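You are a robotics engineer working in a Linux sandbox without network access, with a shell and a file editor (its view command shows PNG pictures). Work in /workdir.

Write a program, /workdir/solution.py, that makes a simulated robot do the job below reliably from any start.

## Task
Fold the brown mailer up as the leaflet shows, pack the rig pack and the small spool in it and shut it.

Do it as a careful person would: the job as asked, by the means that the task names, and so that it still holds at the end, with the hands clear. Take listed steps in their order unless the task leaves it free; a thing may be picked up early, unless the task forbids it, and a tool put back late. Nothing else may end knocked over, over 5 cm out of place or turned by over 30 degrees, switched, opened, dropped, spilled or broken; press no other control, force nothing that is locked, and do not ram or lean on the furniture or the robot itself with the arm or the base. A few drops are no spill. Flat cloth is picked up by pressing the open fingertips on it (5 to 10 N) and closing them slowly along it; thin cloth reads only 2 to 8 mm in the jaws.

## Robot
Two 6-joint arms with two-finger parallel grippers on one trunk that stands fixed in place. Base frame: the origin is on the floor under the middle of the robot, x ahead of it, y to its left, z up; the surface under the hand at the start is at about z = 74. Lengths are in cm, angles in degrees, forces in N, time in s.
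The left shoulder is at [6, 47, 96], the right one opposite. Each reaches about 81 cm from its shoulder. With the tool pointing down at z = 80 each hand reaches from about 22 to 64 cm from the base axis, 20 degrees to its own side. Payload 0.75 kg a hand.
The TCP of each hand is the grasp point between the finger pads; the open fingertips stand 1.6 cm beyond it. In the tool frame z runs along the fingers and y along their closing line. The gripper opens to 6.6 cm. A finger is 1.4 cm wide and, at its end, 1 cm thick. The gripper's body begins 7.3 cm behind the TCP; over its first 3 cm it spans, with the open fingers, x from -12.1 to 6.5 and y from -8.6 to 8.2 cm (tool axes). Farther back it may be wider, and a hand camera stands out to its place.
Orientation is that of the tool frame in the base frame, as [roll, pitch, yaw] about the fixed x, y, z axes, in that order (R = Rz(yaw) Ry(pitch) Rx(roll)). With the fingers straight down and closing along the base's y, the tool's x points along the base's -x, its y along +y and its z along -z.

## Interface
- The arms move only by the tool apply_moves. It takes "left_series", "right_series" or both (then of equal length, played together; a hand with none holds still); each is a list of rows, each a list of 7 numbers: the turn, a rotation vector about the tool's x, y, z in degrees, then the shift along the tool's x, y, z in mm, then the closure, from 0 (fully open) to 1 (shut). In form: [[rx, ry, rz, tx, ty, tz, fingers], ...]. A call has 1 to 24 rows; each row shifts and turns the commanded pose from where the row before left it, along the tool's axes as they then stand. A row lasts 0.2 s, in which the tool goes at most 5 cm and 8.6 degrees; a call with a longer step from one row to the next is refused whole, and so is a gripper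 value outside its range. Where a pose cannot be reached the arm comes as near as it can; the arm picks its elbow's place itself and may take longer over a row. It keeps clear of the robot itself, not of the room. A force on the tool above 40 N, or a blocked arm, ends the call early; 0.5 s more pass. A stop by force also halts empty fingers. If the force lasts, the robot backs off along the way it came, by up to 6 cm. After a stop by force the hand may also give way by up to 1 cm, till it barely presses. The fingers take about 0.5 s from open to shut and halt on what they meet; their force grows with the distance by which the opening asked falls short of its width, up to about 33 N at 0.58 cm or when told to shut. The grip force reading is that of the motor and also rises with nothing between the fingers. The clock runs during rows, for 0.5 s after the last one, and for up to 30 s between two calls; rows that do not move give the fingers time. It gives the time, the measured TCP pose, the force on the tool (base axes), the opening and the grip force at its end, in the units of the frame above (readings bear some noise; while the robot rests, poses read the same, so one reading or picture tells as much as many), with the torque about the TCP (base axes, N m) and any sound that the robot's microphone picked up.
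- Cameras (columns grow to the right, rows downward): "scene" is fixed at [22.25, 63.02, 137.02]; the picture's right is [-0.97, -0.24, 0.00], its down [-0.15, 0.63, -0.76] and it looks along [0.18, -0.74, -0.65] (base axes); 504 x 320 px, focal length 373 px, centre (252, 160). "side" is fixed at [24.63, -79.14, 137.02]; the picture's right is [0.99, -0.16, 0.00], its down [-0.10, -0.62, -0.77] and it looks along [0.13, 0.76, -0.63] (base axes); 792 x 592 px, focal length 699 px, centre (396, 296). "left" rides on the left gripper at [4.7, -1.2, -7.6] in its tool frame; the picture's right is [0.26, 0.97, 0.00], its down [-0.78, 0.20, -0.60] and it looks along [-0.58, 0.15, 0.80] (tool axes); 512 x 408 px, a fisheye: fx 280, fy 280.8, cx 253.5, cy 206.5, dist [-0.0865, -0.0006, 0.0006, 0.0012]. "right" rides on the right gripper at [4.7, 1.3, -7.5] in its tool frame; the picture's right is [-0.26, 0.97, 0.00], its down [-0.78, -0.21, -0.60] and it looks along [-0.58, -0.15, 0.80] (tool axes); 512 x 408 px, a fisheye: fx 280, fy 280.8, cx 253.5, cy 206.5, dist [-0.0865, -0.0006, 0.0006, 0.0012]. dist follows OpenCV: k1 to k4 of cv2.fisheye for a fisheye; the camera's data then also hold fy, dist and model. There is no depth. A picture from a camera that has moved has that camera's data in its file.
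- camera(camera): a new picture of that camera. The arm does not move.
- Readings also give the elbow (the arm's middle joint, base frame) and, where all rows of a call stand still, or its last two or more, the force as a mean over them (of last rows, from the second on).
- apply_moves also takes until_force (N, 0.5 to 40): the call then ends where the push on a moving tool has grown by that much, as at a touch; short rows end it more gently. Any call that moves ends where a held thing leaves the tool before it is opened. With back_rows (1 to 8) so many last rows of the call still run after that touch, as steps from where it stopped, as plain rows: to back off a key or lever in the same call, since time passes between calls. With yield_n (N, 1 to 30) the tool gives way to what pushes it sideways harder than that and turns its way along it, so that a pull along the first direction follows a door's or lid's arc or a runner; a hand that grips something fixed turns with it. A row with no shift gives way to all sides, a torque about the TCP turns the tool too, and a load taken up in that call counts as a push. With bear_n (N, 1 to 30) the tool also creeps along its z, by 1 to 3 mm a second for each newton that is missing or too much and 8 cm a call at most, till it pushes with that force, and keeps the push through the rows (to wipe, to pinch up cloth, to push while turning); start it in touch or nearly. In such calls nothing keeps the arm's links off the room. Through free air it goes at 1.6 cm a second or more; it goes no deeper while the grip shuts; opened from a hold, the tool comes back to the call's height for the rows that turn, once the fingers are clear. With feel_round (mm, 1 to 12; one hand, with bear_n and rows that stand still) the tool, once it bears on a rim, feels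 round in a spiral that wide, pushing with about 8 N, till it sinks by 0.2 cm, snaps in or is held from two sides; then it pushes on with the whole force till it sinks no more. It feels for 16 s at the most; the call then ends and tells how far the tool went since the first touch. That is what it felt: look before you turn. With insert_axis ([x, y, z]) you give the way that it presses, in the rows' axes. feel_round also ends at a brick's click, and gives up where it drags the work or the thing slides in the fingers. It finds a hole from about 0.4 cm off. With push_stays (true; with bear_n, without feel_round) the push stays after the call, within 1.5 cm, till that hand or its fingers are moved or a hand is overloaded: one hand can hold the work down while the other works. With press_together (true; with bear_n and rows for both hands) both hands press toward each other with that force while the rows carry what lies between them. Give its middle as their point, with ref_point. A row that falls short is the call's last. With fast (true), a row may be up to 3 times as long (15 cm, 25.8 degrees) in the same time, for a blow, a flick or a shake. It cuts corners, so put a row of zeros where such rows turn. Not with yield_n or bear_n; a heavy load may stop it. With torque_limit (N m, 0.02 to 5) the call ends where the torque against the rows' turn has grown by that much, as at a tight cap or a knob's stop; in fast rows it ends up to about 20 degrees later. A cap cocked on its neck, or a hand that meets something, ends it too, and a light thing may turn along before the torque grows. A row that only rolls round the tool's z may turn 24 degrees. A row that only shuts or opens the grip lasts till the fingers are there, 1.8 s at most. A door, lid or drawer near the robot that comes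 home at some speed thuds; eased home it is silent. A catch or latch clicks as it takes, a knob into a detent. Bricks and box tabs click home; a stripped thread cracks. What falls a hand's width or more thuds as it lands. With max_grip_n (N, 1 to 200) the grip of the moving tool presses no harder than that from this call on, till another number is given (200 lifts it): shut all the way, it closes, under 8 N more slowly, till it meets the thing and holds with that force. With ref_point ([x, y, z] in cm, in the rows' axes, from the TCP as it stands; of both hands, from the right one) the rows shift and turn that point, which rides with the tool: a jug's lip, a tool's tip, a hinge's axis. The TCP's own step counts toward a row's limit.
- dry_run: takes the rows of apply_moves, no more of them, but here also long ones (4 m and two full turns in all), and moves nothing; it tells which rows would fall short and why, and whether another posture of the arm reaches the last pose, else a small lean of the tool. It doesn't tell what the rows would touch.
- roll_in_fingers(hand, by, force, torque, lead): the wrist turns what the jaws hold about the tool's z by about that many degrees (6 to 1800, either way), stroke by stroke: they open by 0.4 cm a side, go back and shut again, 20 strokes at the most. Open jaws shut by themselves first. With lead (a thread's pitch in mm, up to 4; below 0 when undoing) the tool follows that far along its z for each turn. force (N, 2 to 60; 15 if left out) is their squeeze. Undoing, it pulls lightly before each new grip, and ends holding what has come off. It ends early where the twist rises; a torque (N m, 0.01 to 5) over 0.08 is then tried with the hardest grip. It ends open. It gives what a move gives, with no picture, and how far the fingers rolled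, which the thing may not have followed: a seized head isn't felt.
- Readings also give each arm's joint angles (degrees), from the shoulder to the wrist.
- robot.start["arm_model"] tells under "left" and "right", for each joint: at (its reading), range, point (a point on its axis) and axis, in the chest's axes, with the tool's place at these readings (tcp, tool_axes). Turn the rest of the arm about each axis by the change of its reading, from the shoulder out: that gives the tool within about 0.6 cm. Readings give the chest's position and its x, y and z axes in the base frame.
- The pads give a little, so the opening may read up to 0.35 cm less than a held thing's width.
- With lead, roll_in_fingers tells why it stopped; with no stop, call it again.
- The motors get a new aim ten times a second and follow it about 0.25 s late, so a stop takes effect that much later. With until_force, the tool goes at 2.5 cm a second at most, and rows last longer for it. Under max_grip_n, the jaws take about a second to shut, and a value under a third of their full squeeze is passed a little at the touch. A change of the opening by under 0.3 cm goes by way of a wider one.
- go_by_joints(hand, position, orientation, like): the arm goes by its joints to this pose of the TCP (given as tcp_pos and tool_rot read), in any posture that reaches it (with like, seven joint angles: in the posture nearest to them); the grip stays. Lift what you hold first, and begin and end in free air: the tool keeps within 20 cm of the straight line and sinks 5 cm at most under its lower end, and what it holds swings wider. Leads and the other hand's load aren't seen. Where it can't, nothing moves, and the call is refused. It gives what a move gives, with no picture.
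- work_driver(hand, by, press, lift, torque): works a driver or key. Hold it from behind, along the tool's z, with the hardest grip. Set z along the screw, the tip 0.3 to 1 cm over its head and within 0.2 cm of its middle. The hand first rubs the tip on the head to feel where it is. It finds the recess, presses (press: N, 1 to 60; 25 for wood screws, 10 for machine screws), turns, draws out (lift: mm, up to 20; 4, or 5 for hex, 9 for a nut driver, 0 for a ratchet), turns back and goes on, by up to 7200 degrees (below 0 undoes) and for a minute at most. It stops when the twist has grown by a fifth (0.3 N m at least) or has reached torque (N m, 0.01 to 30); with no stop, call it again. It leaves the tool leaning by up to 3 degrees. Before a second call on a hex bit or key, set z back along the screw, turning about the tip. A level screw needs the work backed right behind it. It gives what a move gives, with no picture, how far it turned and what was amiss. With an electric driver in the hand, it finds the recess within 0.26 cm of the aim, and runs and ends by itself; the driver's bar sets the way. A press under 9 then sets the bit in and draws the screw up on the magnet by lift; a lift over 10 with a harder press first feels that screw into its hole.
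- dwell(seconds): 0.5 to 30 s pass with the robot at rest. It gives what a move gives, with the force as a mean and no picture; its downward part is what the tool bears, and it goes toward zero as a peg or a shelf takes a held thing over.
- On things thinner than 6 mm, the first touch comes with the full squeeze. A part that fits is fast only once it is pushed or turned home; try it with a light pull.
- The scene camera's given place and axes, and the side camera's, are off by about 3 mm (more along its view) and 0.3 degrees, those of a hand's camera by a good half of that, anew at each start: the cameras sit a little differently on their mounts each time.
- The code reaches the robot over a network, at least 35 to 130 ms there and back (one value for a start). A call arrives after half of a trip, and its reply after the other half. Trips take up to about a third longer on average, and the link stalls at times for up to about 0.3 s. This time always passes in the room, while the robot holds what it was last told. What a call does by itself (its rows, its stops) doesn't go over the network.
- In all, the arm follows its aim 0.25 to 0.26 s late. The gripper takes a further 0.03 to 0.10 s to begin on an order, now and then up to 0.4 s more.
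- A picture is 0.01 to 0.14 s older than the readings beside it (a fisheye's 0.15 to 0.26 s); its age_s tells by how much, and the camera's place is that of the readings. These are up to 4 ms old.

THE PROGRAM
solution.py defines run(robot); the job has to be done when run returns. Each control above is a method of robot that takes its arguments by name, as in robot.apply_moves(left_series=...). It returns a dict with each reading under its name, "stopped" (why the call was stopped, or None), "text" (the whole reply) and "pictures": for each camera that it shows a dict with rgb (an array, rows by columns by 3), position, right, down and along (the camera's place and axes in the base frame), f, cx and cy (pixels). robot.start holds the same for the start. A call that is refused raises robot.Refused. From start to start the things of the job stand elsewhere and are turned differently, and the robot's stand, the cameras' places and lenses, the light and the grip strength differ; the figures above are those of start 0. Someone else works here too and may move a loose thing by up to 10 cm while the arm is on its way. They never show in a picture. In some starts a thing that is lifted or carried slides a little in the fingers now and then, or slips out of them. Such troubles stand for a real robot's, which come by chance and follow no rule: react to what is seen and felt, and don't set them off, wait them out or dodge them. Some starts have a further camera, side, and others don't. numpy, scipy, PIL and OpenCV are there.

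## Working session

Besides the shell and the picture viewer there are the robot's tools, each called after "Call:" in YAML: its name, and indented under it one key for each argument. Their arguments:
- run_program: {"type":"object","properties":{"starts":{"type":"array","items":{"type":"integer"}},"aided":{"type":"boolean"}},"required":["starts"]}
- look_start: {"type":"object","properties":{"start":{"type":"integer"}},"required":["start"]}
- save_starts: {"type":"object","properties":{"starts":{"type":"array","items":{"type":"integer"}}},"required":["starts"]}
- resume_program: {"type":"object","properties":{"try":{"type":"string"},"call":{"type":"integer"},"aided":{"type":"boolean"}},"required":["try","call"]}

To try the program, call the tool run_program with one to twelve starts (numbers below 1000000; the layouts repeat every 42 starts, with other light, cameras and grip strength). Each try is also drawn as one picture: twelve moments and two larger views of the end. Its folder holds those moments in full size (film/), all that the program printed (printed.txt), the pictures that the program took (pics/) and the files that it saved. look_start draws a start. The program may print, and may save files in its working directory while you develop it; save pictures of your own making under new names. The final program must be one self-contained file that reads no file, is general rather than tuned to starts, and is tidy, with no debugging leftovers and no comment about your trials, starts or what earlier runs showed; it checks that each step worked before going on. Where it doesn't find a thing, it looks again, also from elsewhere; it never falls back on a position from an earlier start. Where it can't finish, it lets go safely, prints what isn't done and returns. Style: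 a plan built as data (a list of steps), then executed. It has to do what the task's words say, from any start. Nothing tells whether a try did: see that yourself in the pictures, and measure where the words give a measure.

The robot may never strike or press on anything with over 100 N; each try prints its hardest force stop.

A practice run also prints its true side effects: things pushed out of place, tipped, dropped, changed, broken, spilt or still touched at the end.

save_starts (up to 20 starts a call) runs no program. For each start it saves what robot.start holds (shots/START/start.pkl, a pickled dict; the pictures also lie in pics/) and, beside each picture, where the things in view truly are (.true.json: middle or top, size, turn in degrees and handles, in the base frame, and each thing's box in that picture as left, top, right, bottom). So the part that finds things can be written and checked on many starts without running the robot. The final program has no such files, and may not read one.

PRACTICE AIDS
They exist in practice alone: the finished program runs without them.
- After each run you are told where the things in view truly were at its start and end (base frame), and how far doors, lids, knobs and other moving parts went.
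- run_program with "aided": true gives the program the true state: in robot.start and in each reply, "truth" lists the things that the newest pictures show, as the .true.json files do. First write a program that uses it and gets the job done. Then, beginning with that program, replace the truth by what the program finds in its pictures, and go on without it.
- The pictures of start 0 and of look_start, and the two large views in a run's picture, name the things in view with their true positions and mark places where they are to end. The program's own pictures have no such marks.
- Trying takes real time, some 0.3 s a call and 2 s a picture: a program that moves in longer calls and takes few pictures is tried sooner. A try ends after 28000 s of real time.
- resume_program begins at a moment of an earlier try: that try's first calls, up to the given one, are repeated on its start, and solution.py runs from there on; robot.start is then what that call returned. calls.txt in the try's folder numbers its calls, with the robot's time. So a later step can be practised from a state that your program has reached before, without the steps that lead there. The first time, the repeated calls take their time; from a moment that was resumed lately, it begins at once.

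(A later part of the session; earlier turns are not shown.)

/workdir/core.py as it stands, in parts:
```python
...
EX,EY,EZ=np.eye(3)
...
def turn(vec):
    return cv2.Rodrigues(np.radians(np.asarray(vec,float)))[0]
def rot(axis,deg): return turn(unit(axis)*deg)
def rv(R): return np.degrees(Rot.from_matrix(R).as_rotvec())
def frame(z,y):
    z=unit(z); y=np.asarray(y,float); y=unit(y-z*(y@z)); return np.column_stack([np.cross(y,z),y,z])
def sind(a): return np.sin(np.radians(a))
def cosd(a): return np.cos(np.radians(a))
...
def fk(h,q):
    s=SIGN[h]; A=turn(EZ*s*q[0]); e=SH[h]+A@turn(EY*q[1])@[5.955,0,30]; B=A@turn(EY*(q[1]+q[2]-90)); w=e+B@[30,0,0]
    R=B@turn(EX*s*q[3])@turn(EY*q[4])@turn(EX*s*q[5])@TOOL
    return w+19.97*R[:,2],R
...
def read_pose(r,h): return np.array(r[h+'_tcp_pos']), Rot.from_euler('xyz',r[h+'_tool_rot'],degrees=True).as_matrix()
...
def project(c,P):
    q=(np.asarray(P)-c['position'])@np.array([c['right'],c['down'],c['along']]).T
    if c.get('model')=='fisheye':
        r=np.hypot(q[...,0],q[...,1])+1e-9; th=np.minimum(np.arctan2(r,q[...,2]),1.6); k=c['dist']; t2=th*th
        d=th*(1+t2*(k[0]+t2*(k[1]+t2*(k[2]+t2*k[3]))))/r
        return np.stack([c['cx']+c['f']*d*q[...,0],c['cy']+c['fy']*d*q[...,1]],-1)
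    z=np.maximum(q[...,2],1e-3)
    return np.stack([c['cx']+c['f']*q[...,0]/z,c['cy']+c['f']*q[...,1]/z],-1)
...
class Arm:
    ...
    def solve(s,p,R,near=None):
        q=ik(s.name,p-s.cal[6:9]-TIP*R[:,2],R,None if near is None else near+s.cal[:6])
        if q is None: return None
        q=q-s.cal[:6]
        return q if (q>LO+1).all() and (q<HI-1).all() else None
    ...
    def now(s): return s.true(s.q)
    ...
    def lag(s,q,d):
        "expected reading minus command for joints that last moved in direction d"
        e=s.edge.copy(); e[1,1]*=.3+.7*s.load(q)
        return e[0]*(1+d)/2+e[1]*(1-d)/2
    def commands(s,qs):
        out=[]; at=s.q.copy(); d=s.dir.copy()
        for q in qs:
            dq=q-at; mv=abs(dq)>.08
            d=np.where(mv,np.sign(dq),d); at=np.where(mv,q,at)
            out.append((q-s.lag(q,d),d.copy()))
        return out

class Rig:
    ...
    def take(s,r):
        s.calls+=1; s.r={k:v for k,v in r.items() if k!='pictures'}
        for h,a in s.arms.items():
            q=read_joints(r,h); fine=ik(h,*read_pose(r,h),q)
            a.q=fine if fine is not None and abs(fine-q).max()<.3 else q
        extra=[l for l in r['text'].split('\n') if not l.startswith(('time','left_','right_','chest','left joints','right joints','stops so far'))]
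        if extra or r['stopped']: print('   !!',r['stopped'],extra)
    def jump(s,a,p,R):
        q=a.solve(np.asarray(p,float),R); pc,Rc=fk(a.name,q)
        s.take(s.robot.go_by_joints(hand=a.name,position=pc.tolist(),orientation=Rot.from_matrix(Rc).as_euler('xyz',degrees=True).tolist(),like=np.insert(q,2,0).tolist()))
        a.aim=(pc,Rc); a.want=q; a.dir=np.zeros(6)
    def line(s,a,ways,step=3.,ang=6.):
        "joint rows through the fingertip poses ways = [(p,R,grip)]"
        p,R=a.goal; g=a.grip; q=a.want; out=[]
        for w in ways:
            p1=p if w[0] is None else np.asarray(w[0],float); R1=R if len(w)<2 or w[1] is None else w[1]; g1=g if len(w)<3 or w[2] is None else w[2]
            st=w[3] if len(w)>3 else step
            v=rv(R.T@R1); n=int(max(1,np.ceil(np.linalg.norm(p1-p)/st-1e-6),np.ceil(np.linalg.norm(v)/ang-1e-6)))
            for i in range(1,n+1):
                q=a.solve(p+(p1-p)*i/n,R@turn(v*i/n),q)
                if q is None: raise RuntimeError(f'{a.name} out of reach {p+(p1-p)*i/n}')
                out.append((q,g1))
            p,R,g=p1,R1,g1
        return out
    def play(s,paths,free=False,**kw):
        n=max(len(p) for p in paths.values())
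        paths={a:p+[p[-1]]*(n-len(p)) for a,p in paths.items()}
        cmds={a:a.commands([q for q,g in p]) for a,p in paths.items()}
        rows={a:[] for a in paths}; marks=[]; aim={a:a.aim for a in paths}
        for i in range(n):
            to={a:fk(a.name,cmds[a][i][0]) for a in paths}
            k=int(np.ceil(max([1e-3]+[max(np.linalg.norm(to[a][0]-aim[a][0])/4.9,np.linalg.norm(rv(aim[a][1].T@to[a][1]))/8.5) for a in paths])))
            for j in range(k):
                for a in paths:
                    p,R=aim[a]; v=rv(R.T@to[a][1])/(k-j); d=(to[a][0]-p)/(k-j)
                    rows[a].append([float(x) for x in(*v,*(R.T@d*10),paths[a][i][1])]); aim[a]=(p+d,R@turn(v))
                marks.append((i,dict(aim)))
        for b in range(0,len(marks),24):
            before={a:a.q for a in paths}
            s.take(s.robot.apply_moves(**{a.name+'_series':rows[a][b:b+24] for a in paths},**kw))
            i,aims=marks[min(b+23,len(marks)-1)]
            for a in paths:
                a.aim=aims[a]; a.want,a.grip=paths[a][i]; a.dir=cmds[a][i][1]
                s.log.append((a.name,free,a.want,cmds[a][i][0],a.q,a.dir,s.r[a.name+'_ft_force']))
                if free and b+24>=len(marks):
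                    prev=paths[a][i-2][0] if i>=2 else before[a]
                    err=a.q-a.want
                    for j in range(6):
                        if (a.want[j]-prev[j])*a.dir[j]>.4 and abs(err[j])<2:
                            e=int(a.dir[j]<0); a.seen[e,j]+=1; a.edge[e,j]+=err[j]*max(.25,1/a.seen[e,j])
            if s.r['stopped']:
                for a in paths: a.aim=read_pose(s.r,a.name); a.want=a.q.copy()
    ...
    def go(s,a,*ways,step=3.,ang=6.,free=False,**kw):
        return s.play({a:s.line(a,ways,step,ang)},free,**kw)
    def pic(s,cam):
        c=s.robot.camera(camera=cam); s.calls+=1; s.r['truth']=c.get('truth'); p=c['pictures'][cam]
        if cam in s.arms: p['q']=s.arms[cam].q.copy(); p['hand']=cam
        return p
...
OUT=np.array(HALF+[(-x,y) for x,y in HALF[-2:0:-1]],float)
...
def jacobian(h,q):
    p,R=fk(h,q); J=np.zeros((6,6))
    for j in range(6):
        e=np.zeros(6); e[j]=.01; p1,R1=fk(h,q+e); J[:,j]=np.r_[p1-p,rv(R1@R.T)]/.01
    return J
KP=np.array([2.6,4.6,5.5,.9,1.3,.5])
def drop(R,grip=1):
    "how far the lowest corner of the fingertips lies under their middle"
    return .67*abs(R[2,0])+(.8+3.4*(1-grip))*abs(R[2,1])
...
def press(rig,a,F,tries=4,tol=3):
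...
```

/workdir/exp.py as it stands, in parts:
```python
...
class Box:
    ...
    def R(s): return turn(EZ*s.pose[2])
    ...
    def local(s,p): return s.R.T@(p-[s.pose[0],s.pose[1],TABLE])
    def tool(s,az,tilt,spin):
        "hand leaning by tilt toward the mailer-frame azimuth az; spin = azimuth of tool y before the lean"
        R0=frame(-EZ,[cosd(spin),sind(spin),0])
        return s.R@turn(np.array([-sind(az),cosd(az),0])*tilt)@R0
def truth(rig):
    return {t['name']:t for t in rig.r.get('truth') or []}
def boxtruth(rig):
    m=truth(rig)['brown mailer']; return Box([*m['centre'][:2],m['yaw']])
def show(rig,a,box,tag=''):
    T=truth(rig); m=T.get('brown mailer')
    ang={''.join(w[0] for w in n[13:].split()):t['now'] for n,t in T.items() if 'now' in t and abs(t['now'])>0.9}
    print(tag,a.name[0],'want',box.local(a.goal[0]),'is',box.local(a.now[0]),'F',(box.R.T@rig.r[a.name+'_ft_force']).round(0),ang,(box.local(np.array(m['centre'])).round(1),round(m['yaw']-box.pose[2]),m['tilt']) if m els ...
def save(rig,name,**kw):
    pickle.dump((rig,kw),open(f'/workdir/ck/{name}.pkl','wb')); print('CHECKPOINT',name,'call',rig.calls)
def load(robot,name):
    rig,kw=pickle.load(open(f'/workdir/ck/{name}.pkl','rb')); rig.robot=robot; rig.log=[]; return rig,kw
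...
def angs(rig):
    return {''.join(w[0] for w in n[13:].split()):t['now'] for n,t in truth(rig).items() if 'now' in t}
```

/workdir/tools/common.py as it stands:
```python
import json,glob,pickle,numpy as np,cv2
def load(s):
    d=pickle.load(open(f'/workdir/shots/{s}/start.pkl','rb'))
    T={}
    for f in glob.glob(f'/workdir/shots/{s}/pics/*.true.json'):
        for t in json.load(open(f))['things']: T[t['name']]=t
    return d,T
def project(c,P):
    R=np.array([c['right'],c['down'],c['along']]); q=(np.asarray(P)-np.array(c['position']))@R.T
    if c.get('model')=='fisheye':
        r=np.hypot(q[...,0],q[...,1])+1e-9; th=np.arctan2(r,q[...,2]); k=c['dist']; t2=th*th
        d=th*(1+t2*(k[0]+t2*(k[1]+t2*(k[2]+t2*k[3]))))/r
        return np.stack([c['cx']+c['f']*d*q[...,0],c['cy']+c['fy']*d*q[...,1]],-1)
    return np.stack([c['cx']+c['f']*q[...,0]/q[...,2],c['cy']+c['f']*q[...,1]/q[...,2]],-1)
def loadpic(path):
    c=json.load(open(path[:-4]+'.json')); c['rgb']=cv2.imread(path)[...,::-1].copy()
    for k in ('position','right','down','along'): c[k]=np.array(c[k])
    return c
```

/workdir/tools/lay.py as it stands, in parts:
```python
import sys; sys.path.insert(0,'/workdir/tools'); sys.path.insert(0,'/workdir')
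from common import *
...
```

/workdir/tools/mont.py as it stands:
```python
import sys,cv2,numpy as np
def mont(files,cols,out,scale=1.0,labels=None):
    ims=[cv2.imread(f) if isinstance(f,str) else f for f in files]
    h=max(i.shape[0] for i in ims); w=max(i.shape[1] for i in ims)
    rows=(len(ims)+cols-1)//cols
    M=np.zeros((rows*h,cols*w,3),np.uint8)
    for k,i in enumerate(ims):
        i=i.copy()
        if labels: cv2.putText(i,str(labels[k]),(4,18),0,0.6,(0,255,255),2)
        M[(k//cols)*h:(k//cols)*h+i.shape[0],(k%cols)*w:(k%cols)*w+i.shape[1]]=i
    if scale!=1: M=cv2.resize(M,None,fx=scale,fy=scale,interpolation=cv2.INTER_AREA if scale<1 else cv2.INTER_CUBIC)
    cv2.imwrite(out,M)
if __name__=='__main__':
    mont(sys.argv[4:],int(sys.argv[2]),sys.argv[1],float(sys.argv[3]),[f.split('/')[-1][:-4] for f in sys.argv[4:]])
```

Call:
resume_program:
  try: "010_start0"
  call: 32
  aided: true

```text
start 0: the program ran to its end; ended at 68 s after 16 calls; force stops 0; side effects: post box is still touched; picture: runs/012_start0/film.png
truly, at the start (base frame, cm): brown mailer middle [35.6, 3.3, 74.1], turned -72.0 degrees; rig pack middle [41.0, -31.7, 75.7], turned -92.0 degrees; brown mailer inside top [36.0, 3.5, 74.3], turned -72.0 degrees; small spool middle [31.7, -31.4, 75.7], turned -92.0 degrees; brown mailer back wall middle [43.3, 5.8, 74.1], turned to -0.0 degrees (shut 90.0, open 0.0); brown mailer front wall middle [28.0, 0.9, 74.1], turned to 0.0 degrees (shut 90.0, open 0.0); brown mailer left outer wall middle [32.1, 14.5, 74.1], turned to -0.0 degrees (shut 90.0, open 0.0); blue beaded hook middle [41.2, -47.6, 75.6], turned -96.0 degrees; brown mailer left back ear middle [39.9, 16.0, 74.1], turned to 0.0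 degrees (shut 90.0, open 0.0); brown mailer left front ear middle [24.8, 11.2, 74.1], turned to -0.0 degrees (shut 90.0, open 0.0); red beaded hook middle [50.9, -46.2, 75.6], turned -76.0 degrees; brown mailer left wall top middle [31.1, 17.6, 74.1], turned to -0.0 degrees (shut 90.0, open 0.0); yellow beaded hook middle [32.7, -45.8, 75.6], turned -82.0 degrees; brown mailer right outer wall middle [39.2, -7.9, 74.1], turned to -0.0 degrees (shut 90.0, open 0.0); order board middle [36.5, -31.6, 74.4], turned -92.0 degrees; brown mailer right back ear middle [46.4, -4.5, 74.1], turned to 0.0 degrees (shut 90.0, open 0.0)
truly, at the end (base frame, cm): brown mailer middle [35.7, 3.3, 74.1], turned -73.0 degrees; rig pack middle [41.0, -31.7, 75.7], turned -92.0 degrees; brown mailer inside top [36.1, 3.5, 74.3], turned -73.0 degrees; small spool middle [31.7, -31.4, 75.7], turned -92.0 degrees; brown mailer left inner wall middle [30.3, 20.6, 74.3], turned to 0.9 degrees (shut 90.0, open 0.0); brown mailer left wall top middle [31.2, 17.6, 74.2], turned to 0.8 degrees (shut 90.0, open 0.0); brown mailer left outer wall middle [32.2, 14.6, 74.2], turned to 0.3 degrees (shut 90.0, open 0.0); brown mailer right outer wall middle [39.2, -7.9, 74.2], turned to 0.0 degrees (shut 90.0, open 0.0); brown mailer back wall middle [43.4, 5.8, 74.1], turned to 0.0 degrees (shut 90.0, open 0.0); brown mailer front wall middle [28.0, 0.9, 74.2], turned to 0.0 degrees (shut 90.0, open 0.0); brown mailer left back ear middle [40.0, 16.0, 74.2], turned to 0.0 degrees (shut 90.0, open 0.0); brown mailer right back ear middle [46.5, -4.5, 74.2], turned to 0.0 degrees (shut 90.0, open 0.0); brown mailer right front ear middle [31.4, -9.3, 74.2], turned to 0.0 degrees (shut 90.0, open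 0.0); brown mailer right wall top middle [40.2, -11.0, 74.2], turned to -0.0 degrees (shut 90.0, open 0.0); brown mailer left front ear middle [24.9, 11.2, 74.2], turned to 0.0 degrees (shut 90.0, open 0.0); brown mailer right inner wall middle [41.1, -14.0, 74.2], turned to -0.0 degrees (shut 90.0, open 0.0)
truly, parts that move: brown mailer back wall turns from 90 (shut) to 0 (open) degrees: -0 at the start, -0 to -0 on the way, 0 at the end; brown mailer front wall turns from 90 (shut) to 0 (open) degrees: 0 at the start, 0 to 0 on the way, 0 at the end; brown mailer left outer wall turns from 90 (shut) to 0 (open) degrees: -0 at the start, -0 to 2.2 on the way, 0.3 at the end; brown mailer left back ear turns from 90 (shut) to 0 (open) degrees: 0 at the start, 0 to 0 on the way, 0 at the end; brown mailer left front ear turns from 90 (shut) to 0 (open) degrees: -0 at the start, -0 to -0 on the way, 0 at the end; brown mailer left wall top turns from 90 (shut) to 0 (open) degrees: -0 at the start, -0 to 2.5 on the way, 0.8 at the end; brown mailer right outer wall turns from 90 (shut) to 0 (open) degrees: -0 at the start, -0 to -0 on the way, 0 at the end; brown mailer right back ear turns from 90 (shut) to 0 (open) degrees: 0 at the start, 0 to 0 on the way, 0 at the end
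pre pad [-21.9    2.36   0.6 ] F [1. 1. 1.] 0.0 -0.0 -0.0 edge z 0.00 x -20.96 [ 0.1   0.   -0.99]
down pad [-21.83   2.35   0.13] F [-3. -2.  1.] 0.0 -0.0 -0.0 edge z 0.00 x -20.96 [ 0.1  -0.   -0.99]
in pad [-21.69   2.42   0.12] F [-10.  -2.   8.] 0.0 -0.0 -0.0 edge z 0.00 x -20.96 [ 0.09 -0.01 -1.  ]
in pad [-21.37   2.42   0.12] F [-10.  -0.   8.] 0.0 -0.0 -0.0 edge z 0.00 x -20.96 [ 0.09 -0.01 -1.  ]
in pad [-21.3    2.41   0.11] F [-19.  -5.  18.] 0.0 -0.0 -0.0 edge z 0.00 x -20.96 [ 0.09 -0.01 -1.  ]
up pad [-21.03   2.42   0.13] F [-12.  -3.   8.] 0.0 -0.0 0.0 edge z 0.00 x -20.96 [ 0.09 -0.01 -1.  ]
up pad [-20.99   2.52   0.24] F [-9. -1. -1.] 0.5 -0.0 0.0 edge z 0.11 x -20.96 [ 0.09 -0.01 -1.  ]
up pad [-20.96   2.54   0.25] F [-10.   2.  -1.] 0.5 -0.0 0.0 edge z 0.11 x -20.96 [ 0.09 -0.01 -1.  ]
up pad [-20.96   2.51   0.32] F [-7.  3. -2.] 0.9 -0.0 0.0 edge z 0.19 x -20.96 [ 0.09 -0.01 -1.  ]
up pad [-20.96   2.47   0.57] F [-4.  0. -2.] 1.7 0.5 0.2 edge z 0.44 x -20.95 [ 0.08 -0.01 -1.  ]
up pad [-20.96   2.43   0.77] F [-6.  1. -3.] 1.8 1.4 1.1 edge z 0.64 x -20.94 [ 0.08 -0.01 -1.  ]
up pad [-20.93   2.46   1.11] F [-6.  1. -3.] 2.2 2.5 2.3 edge z 0.97 x -20.91 [ 0.08 -0.01 -1.  ]
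up pad [-20.75   2.16   1.7 ] F [ 2.  2. -2.] 0.3 0.8 0.9 edge z 0.24 x -20.96 [ 0.1  -0.01 -0.99]
up pad [-20.57   2.42   2.32] F [-0.  0. -2.] 0.3 0.8 0.9 edge z 0.24 x -20.96 [ 0.09 -0.   -1.  ]
```

```bash
cd /workdir && cat > solution.py <<'EOF'
import sys; sys.path.insert(0,'/workdir')
from exp import *
def run(robot):
    rig,kw=load(robot,'s0'); box=kw['box']; L,R=rig.L,rig.R
    Rt=box.tool(0,35,180)
    rig.go(R,(box.at(6.5,2,4),Rt,1),(box.at(6.5,2,.65+drop(Rt,1)),),free=True)
    press(rig,R,[0,0,-15]); show(rig,R,box)
    Rt=box.R@rot(EX,3)@box.R.T@box.tool(180,20,270); side=Rt[:,1]*np.sign(Rt[:,1]@box.R[:,1])
    low=.67*sind(20)+.04
    at=lambda y,z:box.at(-4,y,z+low)+3.3*side
    def rep(tag):
        A=angs(rig); m=truth(rig)['brown mailer']; print(tag,box.local(L.now[0]-3.3*side)-[0,0,low],(box.R.T@rig.r['left_ft_force']).round(0),A.get('fw'),A.get('lfe'),box.local(np.array(m['centre'])),m['tilt'])
    rig.jump(L,at(-11.7,8),Rt)
    rig.go(L,(at(-11.7,.5),),free=True); rep('pre'); rig.pic('left')
    save(rig,'s0c',box=box)
    rig.go(L,(at(-11.7,0),),(at(-9.9,0.05),None,None,.6)); rep('in')
    rig.go(L,*[(at(-5.15-4.7*cosd(a),5.8*sind(a)),) for a in (5,10,15,20,25,30)]); rep('up')
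    for a in (60,90,105,120,135,150):
        z=min(3.3,4.5*sind(a)); y=-5.3-(5.8*cosd(a) if a<90 else z/np.tan(np.radians(a)))
        rig.go(L,(at(y,z),)); rep('push')
        if a==120: rig.pic('left'); rig.pic('side')
        rig.go(L,(at(-11 if a<100 else -9,2.8),)); rep('back')
    rig.take(robot.dwell(seconds=10)); rep('dwell')
EOF
```

```text
(no output)
```

Call:
resume_program:
  try: "007_start0"
  call: 26
  aided: true

```text
start 0: the program ran to its end; ended at 77 s after 24 calls; force stops 0; side effects: post box is still touched; picture: runs/013_start0/film.png
truly, at the start (base frame, cm): brown mailer middle [35.6, 3.3, 74.1], turned -72.0 degrees; rig pack middle [41.0, -31.7, 75.7], turned -92.0 degrees; brown mailer inside top [36.0, 3.5, 74.3], turned -72.0 degrees; small spool middle [31.7, -31.4, 75.7], turned -92.0 degrees; brown mailer back wall middle [43.3, 5.8, 74.1], turned to -0.0 degrees (shut 90.0, open 0.0); brown mailer front wall middle [28.0, 0.9, 74.1], turned to 0.0 degrees (shut 90.0, open 0.0); brown mailer left outer wall middle [32.1, 14.5, 74.1], turned to -0.0 degrees (shut 90.0, open 0.0); blue beaded hook middle [41.2, -47.6, 75.6], turned -96.0 degrees; brown mailer left back ear middle [39.9, 16.0, 74.1], turned to 0.0 degrees (shut 90.0, open 0.0); brown mailer left front ear middle [24.8, 11.2, 74.1], turned to -0.0 degrees (shut 90.0, open 0.0); red beaded hook middle [50.9, -46.2, 75.6], turned -76.0 degrees; brown mailer left wall top middle [31.1, 17.6, 74.1], turned to -0.0 degrees (shut 90.0, open 0.0); yellow beaded hook middle [32.7, -45.8, 75.6], turned -82.0 degrees; brown mailer right outer wall middle [39.2, -7.9, 74.1], turned to -0.0 degrees (shut 90.0, open 0.0); order board middle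 [36.5, -31.6, 74.4], turned -92.0 degrees; brown mailer right back ear middle [46.4, -4.5, 74.1], turned to 0.0 degrees (shut 90.0, open 0.0)
truly, at the end (base frame, cm): brown mailer middle [35.6, 3.4, 74.1], turned -72.0 degrees; rig pack middle [41.0, -31.7, 75.7], turned -92.0 degrees; brown mailer inside top [36.0, 3.5, 74.3], turned -72.0 degrees; small spool middle [31.7, -31.4, 75.7], turned -92.0 degrees; brown mailer right outer wall middle [39.2, -7.8, 74.2], turned to 0.0 degrees (shut 90.0, open 0.0); brown mailer right back ear middle [46.4, -4.5, 74.2], turned to 0.0 degrees (shut 90.0, open 0.0); brown mailer front wall middle [28.0, 0.9, 74.2], turned to 0.0 degrees (shut 90.0, open 0.0); brown mailer right wall top middle [40.2, -10.9, 74.2], turned to -0.0 degrees (shut 90.0, open 0.0); brown mailer left front ear middle [24.9, 11.2, 74.2], turned to -0.0 degrees (shut 90.0, open 0.0); brown mailer back wall middle [43.3, 5.8, 74.1], turned to 0.0 degrees (shut 90.0, open 0.0); brown mailer right front ear middle [31.3, -9.3, 74.2], turned to 0.0 degrees (shut 90.0, open 0.0); brown mailer left outer wall middle [32.1, 14.6, 74.2], turned to -0.0 degrees (shut 90.0, open 0.0); brown mailer right inner wall middle [41.1, -13.9, 74.2], turned to -0.0 degrees (shut 90.0, open 0.0); brown mailer left wall top middle [31.1, 17.7, 74.2], turned to -0.0 degrees (shut 90.0, open 0.0); brown mailer right lid wing middle [53.8, -1.2, 74.1], turned to 0.0 degrees (shut 90.0, open 0.0); brown mailer left inner wall middle [30.2, 20.7, 74.2], turned to -0.0 degrees (shut 90.0, open 0.0)
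truly, parts that move: brown mailer back wall turns from 90 (shut) to 0 (open) degrees: -0 at the start, -0 to -0 on the way, 0 at the end; brown mailer front wall turns from 90 (shut) to 0 (open) degrees: 0 at the start, 0 to 0 on the way, 0 at the end; brown mailer left outer wall turns from 90 (shut) to 0 (open) degrees: -0 at the start, -0 to -0 on the way, -0 at the end; brown mailer left back ear turns from 90 (shut) to 0 (open) degrees: 0 at the start, 0 to 0 on the way, -0 at the end; brown mailer left front ear turns from 90 (shut) to 0 (open) degrees: -0 at the start, -0 to -0 on the way, -0 at the end; brown mailer left wall top turns from 90 (shut) to 0 (open) degrees: -0 at the start, -0 to -0 on the way, -0 at the end; brown mailer right outer wall turns from 90 (shut) to 0 (open) degrees: -0 at the start, -0 to -0 on the way, 0 at the end; brown mailer right back ear turns from 90 (shut) to 0 (open) degrees: 0 at the start, 0 to 0 on the way, 0 at the end
   press [ 2.16  3.33 11.01] [39.51 -2.21 74.72]
   press [ 1.36  2.86 13.92] [39.5  -2.21 74.69]
   press [-0.29 -0.33 15.37] [39.53 -2.2  74.68]
 r want [6.45 2.03 0.68] is [6.45 2.03 0.68] F [ 1. -0. 16.] {} (array([-0.1,  0. ,  0.1]), 0, 0)
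   !! None ["left hand out of reach, approached as far as the arm can: row 3 (row 3: the arm would meet the robot's body; short by 1.7 cm and 0.0 degrees)"]
pre [ -4.27 -12.01   1.92] [ 1. -0.  2.] 0.0 -0.0 [-0.1   0.03  0.1 ] 0
CHECKPOINT s0c call 33
in [ -4.01 -10.1    1.48] [-3. -1.  1.] 0.0 -0.0 [-0.1   0.03  0.1 ] 0
up [-4.08 -9.41  4.13] [-1.  0. -2.] 0.0 -0.0 [-0.1   0.03  0.1 ] 0
push [-4.1  -8.38  4.31] [-3. -1. -0.] 0.0 -0.0 [-0.1   0.03  0.1 ] 0
back [ -4.25 -11.2    3.72] [2. 0. 0.] 0.0 -0.0 [-0.1   0.03  0.1 ] 0
push [-4.   -5.62  4.77] [-3. -1.  1.] 0.0 -0.0 [-0.1   0.03  0.1 ] 0
back [ -4.08 -11.04   4.09] [ 4.  0. -2.] 0.0 -0.0 [-0.1   0.03  0.1 ] 0
push [-4.06 -4.49  4.77] [-3. -1.  1.] 0.0 -0.0 [-0.1   0.03  0.1 ] 0
back [-4.2  -9.03  3.96] [ 4.  1. -2.] 0.0 -0.0 [-0.1   0.03  0.1 ] 0
push [-4.12 -3.52  4.82] [-3. -1.  0.] 0.0 -0.0 [-0.1   0.03  0.1 ] 0
back [-4.04 -9.06  4.08] [ 3.  1. -1.] 0.0 -0.0 [-0.1   0.03  0.1 ] 0
push [-3.97 -2.28  4.65] [-3. -2.  1.] 0.0 -0.0 [-0.1   0.03  0.1 ] 0
back [-4.14 -9.23  4.  ] [ 4.  1. -1.] 0.0 -0.0 [-0.1   0.03  0.1 ] 0
push [-4.13 -1.66  3.67] [-3. -1.  1.] 0.0 -0.0 [-0.1   0.03  0.1 ] 0
back [-4.25 -9.    3.99] [ 4.  1. -2.] 0.0 -0.0 [-0.1   0.03  0.1 ] 0
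dwell [-4.31 -9.1   4.11] [ 2. -1. -2.] 0.0 -0.0 [-0.1   0.03  0.1 ] 0
```

```bash
cd /workdir && ls runs/013_start0/pics; python3 tools/mont.py view/a.png 2 1 runs/013_start0/pics/*side.png runs/013_start0/film/04*.png runs/013_start0/pics/0[45]*left.png
```

```text
034_right.json
034_right.png
043_left.json
043_left.png
055_left.json
055_left.png
056_side.json
056_side.png
```

View /workdir/view/a.png

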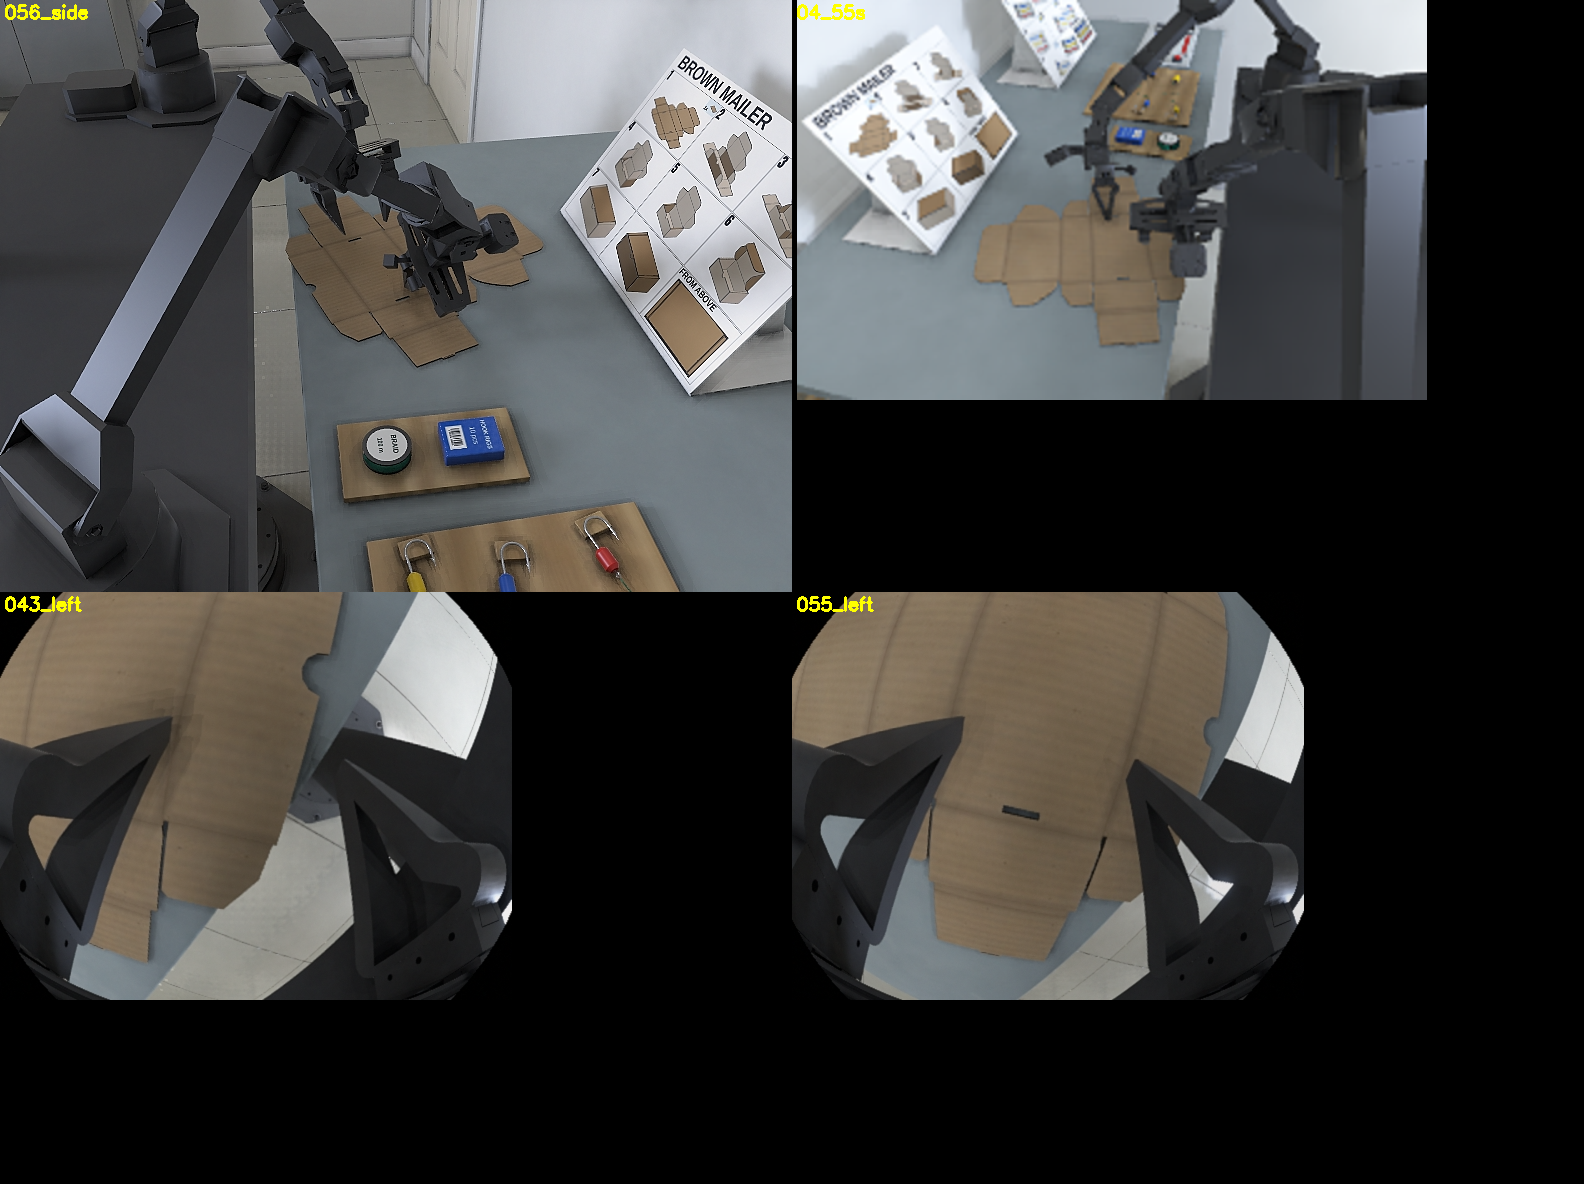

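```bash
cd /workdir && cat > tools/top.py <<'EOF'
import sys; sys.path.insert(0,'/workdir/tools'); sys.path.insert(0,'/workdir')
from common import *
import numpy as np, cv2
from core import OUT,turn
S=3.2; xs=np.arange(90,10,-1/S); ys=np.arange(60,-40,-1/S)
P=np.stack([*np.meshgrid(xs,ys,indexing='ij'),np.full((len(xs),len(ys)),74.)],-1)
tiles=[]
for s in map(int,sys.argv[2:]):
    st,T=load(s); best=None
    for cam in('scene','side'):
        c=dict(st['pictures'][cam]); uv=project(c,P).astype(np.float32); im=cv2.remap(np.ascontiguousarray(c['rgb']),uv[...,0],uv[...,1],cv2.INTER_LINEAR)
        if best is None: best=im
        else:
            use=im.astype(int).sum(-1)>np.maximum(230,0); dark=best.astype(int).sum(-1)<230
            best[use&dark]=im[use&dark]
    px=lambda x,y:(int((60-y)*S),int((90-x)*S))
    for x in range(20,90,10): cv2.line(best,px(x,60),px(x,57),(255,0,0))
    cv2.line(best,px(18,60),px(18,-40),(255,0,0)); cv2.line(best,px(90,0),px(10,0),(0,0,255))
    m=T['brown mailer']; o=OUT@turn([0,0,m['yaw']])[:2,:2].T+m['centre'][:2]
    cv2.polylines(best,[np.array([px(*p) for p in o])],True,(255,255,0))
    cv2.putText(best,str(s),(3,14),0,.5,(255,0,255),2); tiles.append(best)
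while len(tiles)%6: tiles.append(tiles[0]*0)
cv2.imwrite(sys.argv[1],np.vstack([np.hstack(tiles[i:i+6]) for i in range(0,len(tiles),6)])[...,::-1])
EOF
python3 tools/top.py view/a.png $(seq 0 41)
```

```text
(no output)
```

View /workdir/view/a.png

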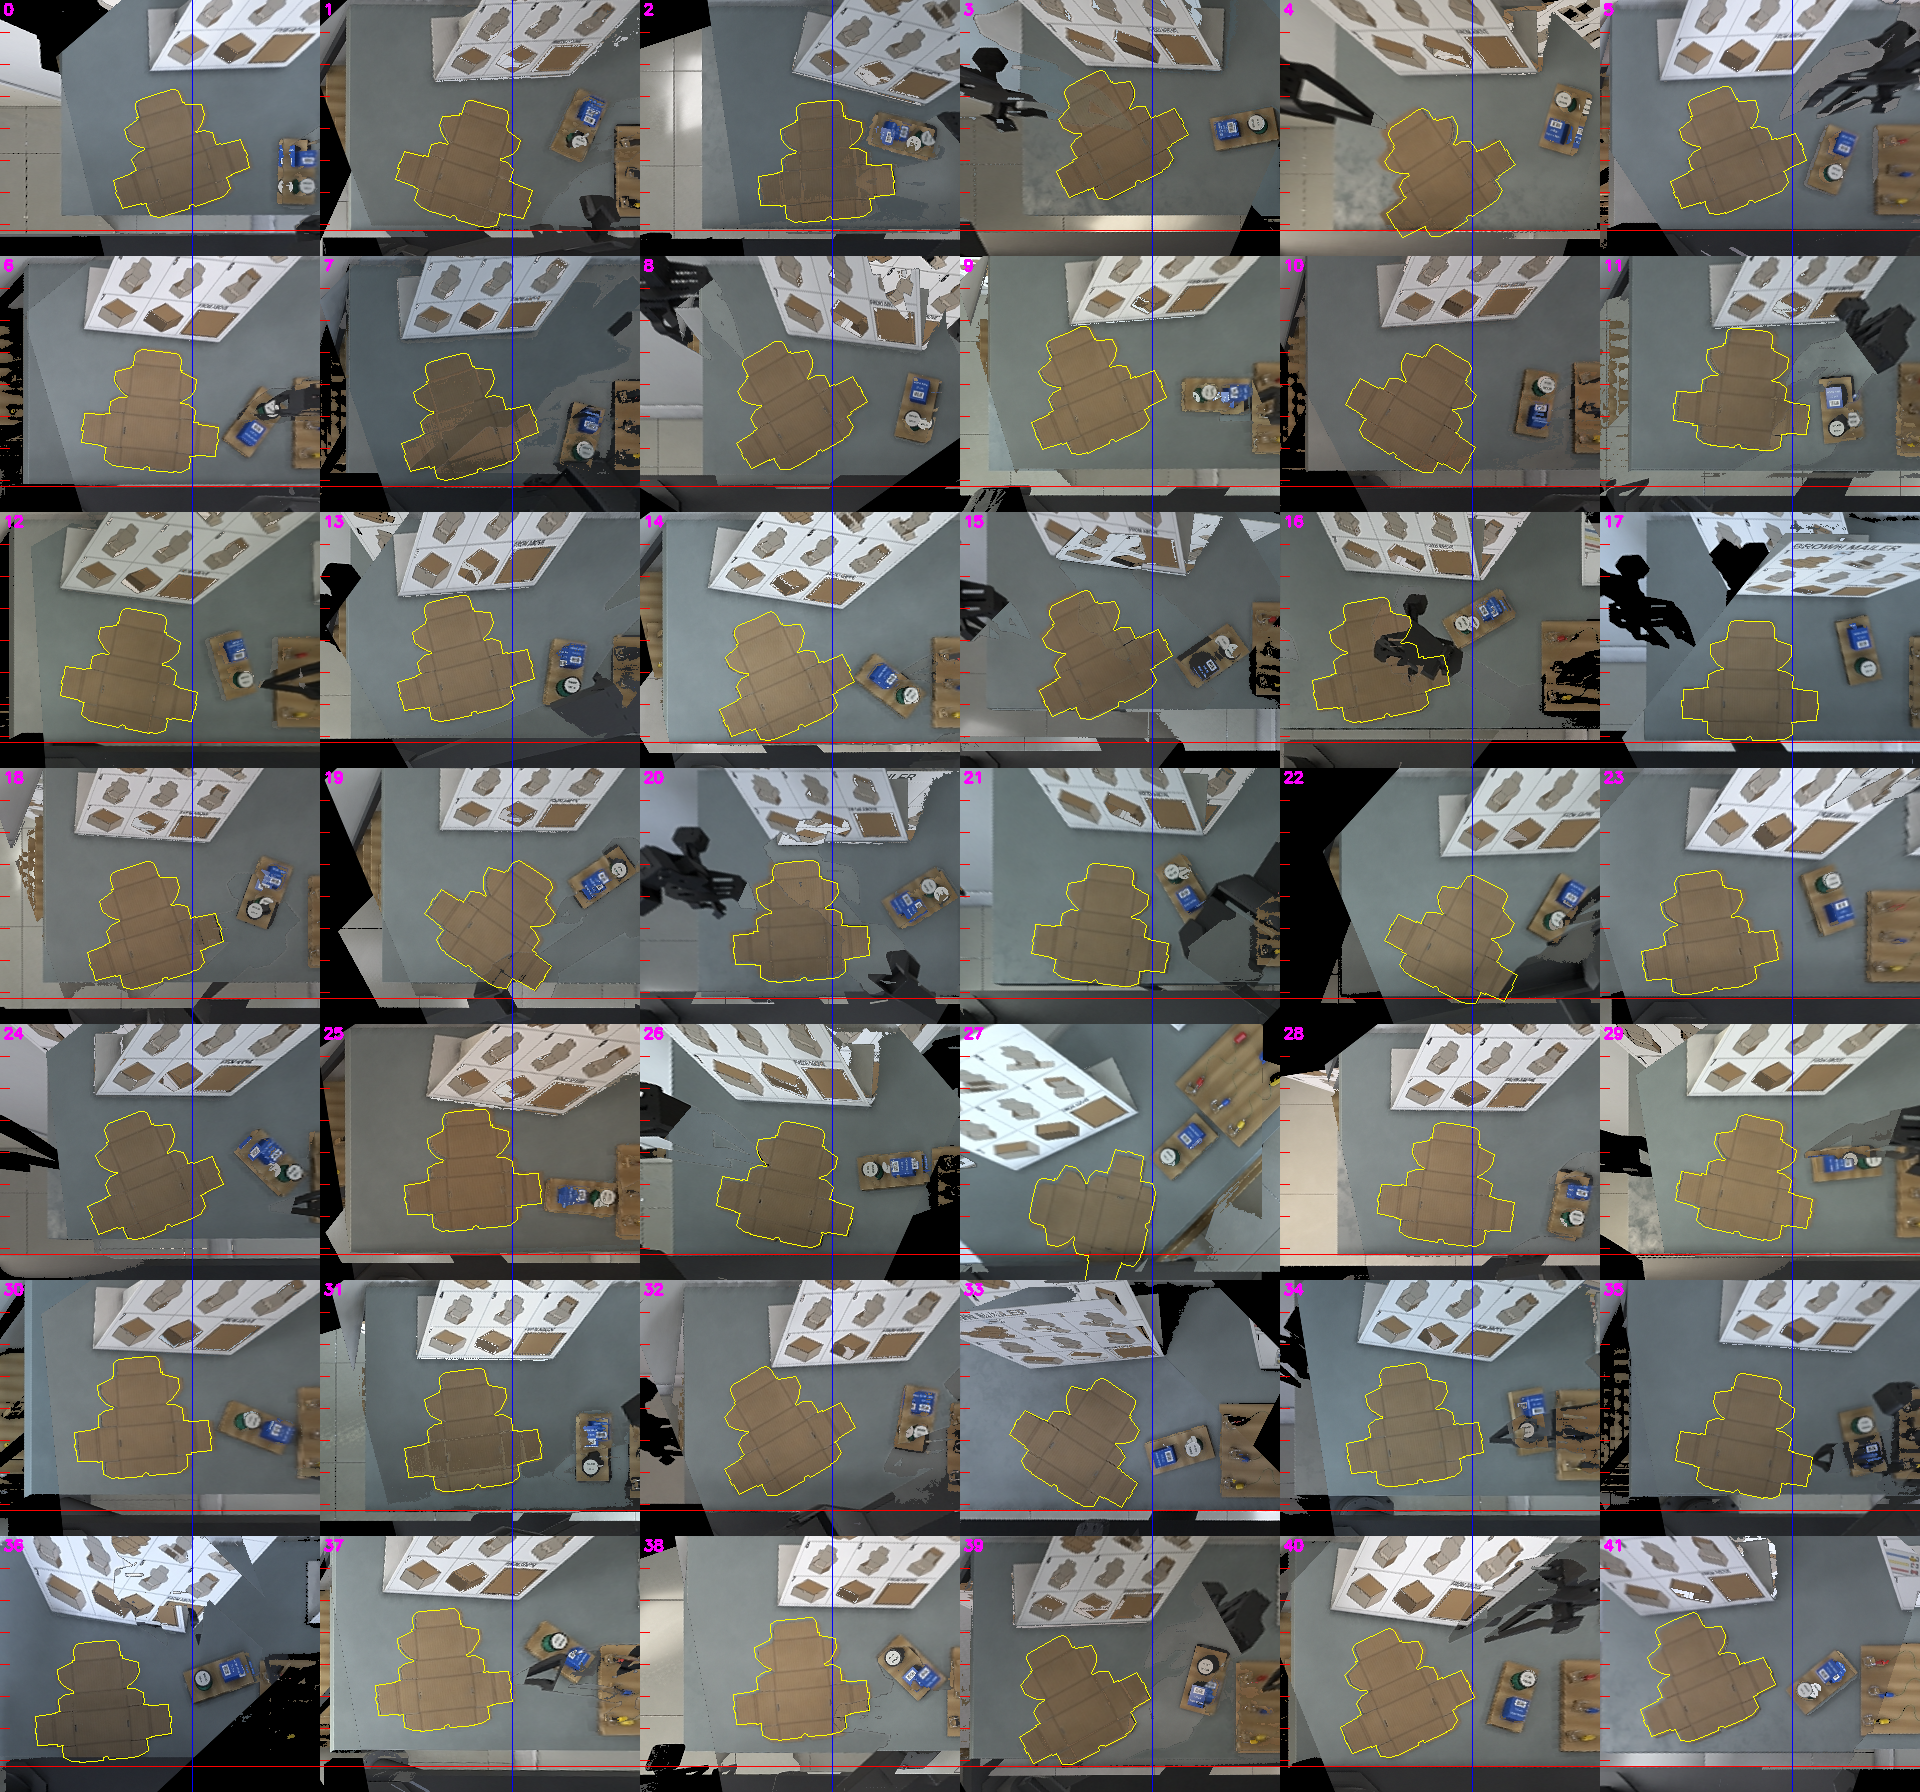

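```bash
cd /workdir
python3 - <<'EOF'
s=open('core.py').read()
a=s.index("    def line(s,a,ways"); b=s.index("    def pic(s,cam)")
s=s[:a]+'''    def line(s,a,ways,step=3.,ang=6.):
        "joint rows through the fingertip poses ways"
        p,R=a.goal; g=a.grip; q=a.want; F=a.push; out=[]
        for w in ways:
            if not isinstance(w,dict): w=dict(zip(('p','R','grip','step'),w))
            get=lambda k,d:d if w.get(k) is None else w[k]
            p1,R1,g1,F1=np.asarray(get('p',p),float),get('R',R),get('grip',g),np.asarray(get('push',F),float)
            v=rv(R.T@R1); n=int(max(get('rows',1),np.ceil(np.linalg.norm(p1-p)/get('step',step)-1e-6),np.ceil(np.linalg.norm(v)/ang-1e-6)))
            for i in range(1,n+1):
                q=a.solve(p+(p1-p)*i/n,R@turn(v*i/n),q)
                if q is None: raise RuntimeError(f'{a.name} out of reach {p+(p1-p)*i/n}')
                out.append((q,g1,F+(F1-F)*i/n))
            p,R,g,F=p1,R1,g1,F1
        return out
    def play(s,paths,free=False,**kw):
        n=max(len(p) for p in paths.values())
        paths={a:p+[p[-1]]*(n-len(p)) for a,p in paths.items()}
        cmds={a:a.commands(p) for a,p in paths.items()}
        rows={a:[] for a in paths}; marks=[]; aim={a:a.aim for a in paths}
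        for i in range(n):
            to={a:fk(a.name,cmds[a][i][0]) for a in paths}
            k=int(np.ceil(max([1e-3]+[max(np.linalg.norm(to[a][0]-aim[a][0])/4.9,np.linalg.norm(rv(aim[a][1].T@to[a][1]))/8.5) for a in paths])))
            for j in range(k):
                for a in paths:
                    p,R=aim[a]; v=rv(R.T@to[a][1])/(k-j); d=(to[a][0]-p)/(k-j)
                    rows[a].append([float(x) for x in(*v,*(R.T@d*10),paths[a][i][1])]); aim[a]=(p+d,R@turn(v))
                marks.append((i,dict(aim)))
        for b in range(0,len(marks),24):
            before={a:a.q for a in paths}
            s.take(s.robot.apply_moves(**{a.name+'_series':rows[a][b:b+24] for a in paths},**kw))
            i,aims=marks[min(b+23,len(marks)-1)]
            for a in paths:
                a.aim=aims[a]; a.want,a.grip,a.push=paths[a][i]; a.dir=cmds[a][i][1]
                s.log.append((a.name,free,a.want,cmds[a][i][0],a.q,a.dir,s.r[a.name+'_ft_force']))
                if free and b+24>=len(marks):
                    prev=paths[a][i-2][0] if i>=2 else before[a]
                    err=a.q-a.want
                    for j in range(6):
                        if (a.want[j]-prev[j])*a.dir[j]>.4 and abs(err[j])<2:
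                            e=int(a.dir[j]<0); a.seen[e,j]+=1; a.edge[e,j]+=err[j]*max(.25,1/a.seen[e,j])
            if 'out of reach' in s.r['text']: raise RuntimeError('fell short')
            if s.r['stopped']:
                for a in paths: a.aim=read_pose(s.r,a.name); a.want=a.q.copy(); a.push=np.zeros(3)
                break
        return s.r
    def go(s,a,*ways,step=3.,ang=6.,free=False,**kw):
        return s.play({a:s.line(a,ways,step,ang)},free,**kw)
'''+s[b:]
s=s.replace('''    def commands(s,qs):
        out=[]; at=s.q.copy(); d=s.dir.copy()
        for q in qs:''','''    push=np.zeros(3)
    def commands(s,path):
        out=[]; at=s.q.copy(); d=s.dir.copy()
        for q,_,F in path:''').replace("out.append((q-s.lag(q,d),d.copy()))","out.append((q-s.lag(q,d)+(jacobian(s.name,q)[:3].T@F*1.8/np.pi/KP if F.any() else 0),d.copy()))")
s=s.replace("a.aim=(pc,Rc); a.want=q; a.dir=np.zeros(6)","a.aim=(pc,Rc); a.want=q; a.dir=np.zeros(6); a.push=np.zeros(3)")
open('core.py','w').write(s)
EOF
cat > solution.py <<'EOF'
import sys; sys.path.insert(0,'/workdir')
from exp import *
def run(robot):
    rig,kw=load(robot,'s0'); box=kw['box']; L,R=rig.L,rig.R
    rig.jump(R,[34,-22,95],frame(-EZ,EY))
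    rig.jump(L,box.at(-2,0,8),box.tool(0,0,180))
    rig.go(L,(box.at(-2,0,1),),free=True); show(rig,L,box)
    rig.go(L,dict(p=box.at(-2,0,.3),push=[0,0,-8],rows=2)); show(rig,L,box)
    to=Box([39,13,-90])
    for k in (1,2,3,4):
        b=Box(box.pose+(to.pose-box.pose)*k/4)
        rig.go(L,dict(p=b.at(-2,0,.3),R=b.tool(0,0,180),step=1)); show(rig,L,b)
    rig.go(L,dict(p=to.at(-2,0,4),push=[0,0,0])); box=boxtruth(rig); print(box.pose)
    rig.go(L,(box.at(-14,-3,8),box.tool(180,15,225)),free=True)
    save(rig,'s1',box=box)
    Rt=box.tool(0,35,180)
    rig.go(R,(box.at(6.5,2,4),Rt,1),(box.at(6.5,2,1+drop(Rt,1)),),free=True)
    rig.go(R,dict(p=box.at(6.5,2,.3+drop(Rt,1)),push=[0,0,-15],rows=2)); show(rig,R,box)
    Rt=box.R@rot(EX,3)@box.R.T@box.tool(180,20,270); side=Rt[:,1]*np.sign(Rt[:,1]@box.R[:,1])
    low=.67*sind(20)+.04
    at=lambda y,z:box.at(-4,y,z+low)+3.3*side
    def rep(tag):
        A=angs(rig); m=truth(rig)['brown mailer']; print(tag,box.local(L.now[0]-3.3*side)-[0,0,low],(box.R.T@rig.r['left_ft_force']).round(0),A.get('fw'),A.get('lfe'),box.local(np.array(m['centre'])),m['tilt'])
    rig.go(L,(at(-11.5,4),Rt),(at(-11.5,.5),),free=True); rep('pre'); rig.pic('left')
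    save(rig,'s1c',box=box)
    rig.go(L,dict(p=at(-11.4,0),push=[0,0,-2]),dict(p=at(-10.95,0),push=box.R@[0,10,0],rows=2)); rep('in')
    rig.go(L,*[dict(p=at(-5.15-5.8*cosd(a),5.8*sind(a)),push=box.R@[0,10 if a<20 else 0,0]) for a in (5,10,15,20,25,30)]); rep('up')
    for a in (60,90,105,120,135,150):
        z=min(3.3,4.5*sind(a)); y=-5.3-(5.8*cosd(a) if a<90 else z/np.tan(np.radians(a)))
        rig.go(L,(at(y,z),)); rep('push')
        if a==120: rig.pic('left'); rig.pic('side')
        rig.go(L,(at(-11 if a<100 else -9,2.8),)); rep('back')
    rig.take(robot.dwell(seconds=10)); rep('dwell')
EOF
```

```text
(no output)
```

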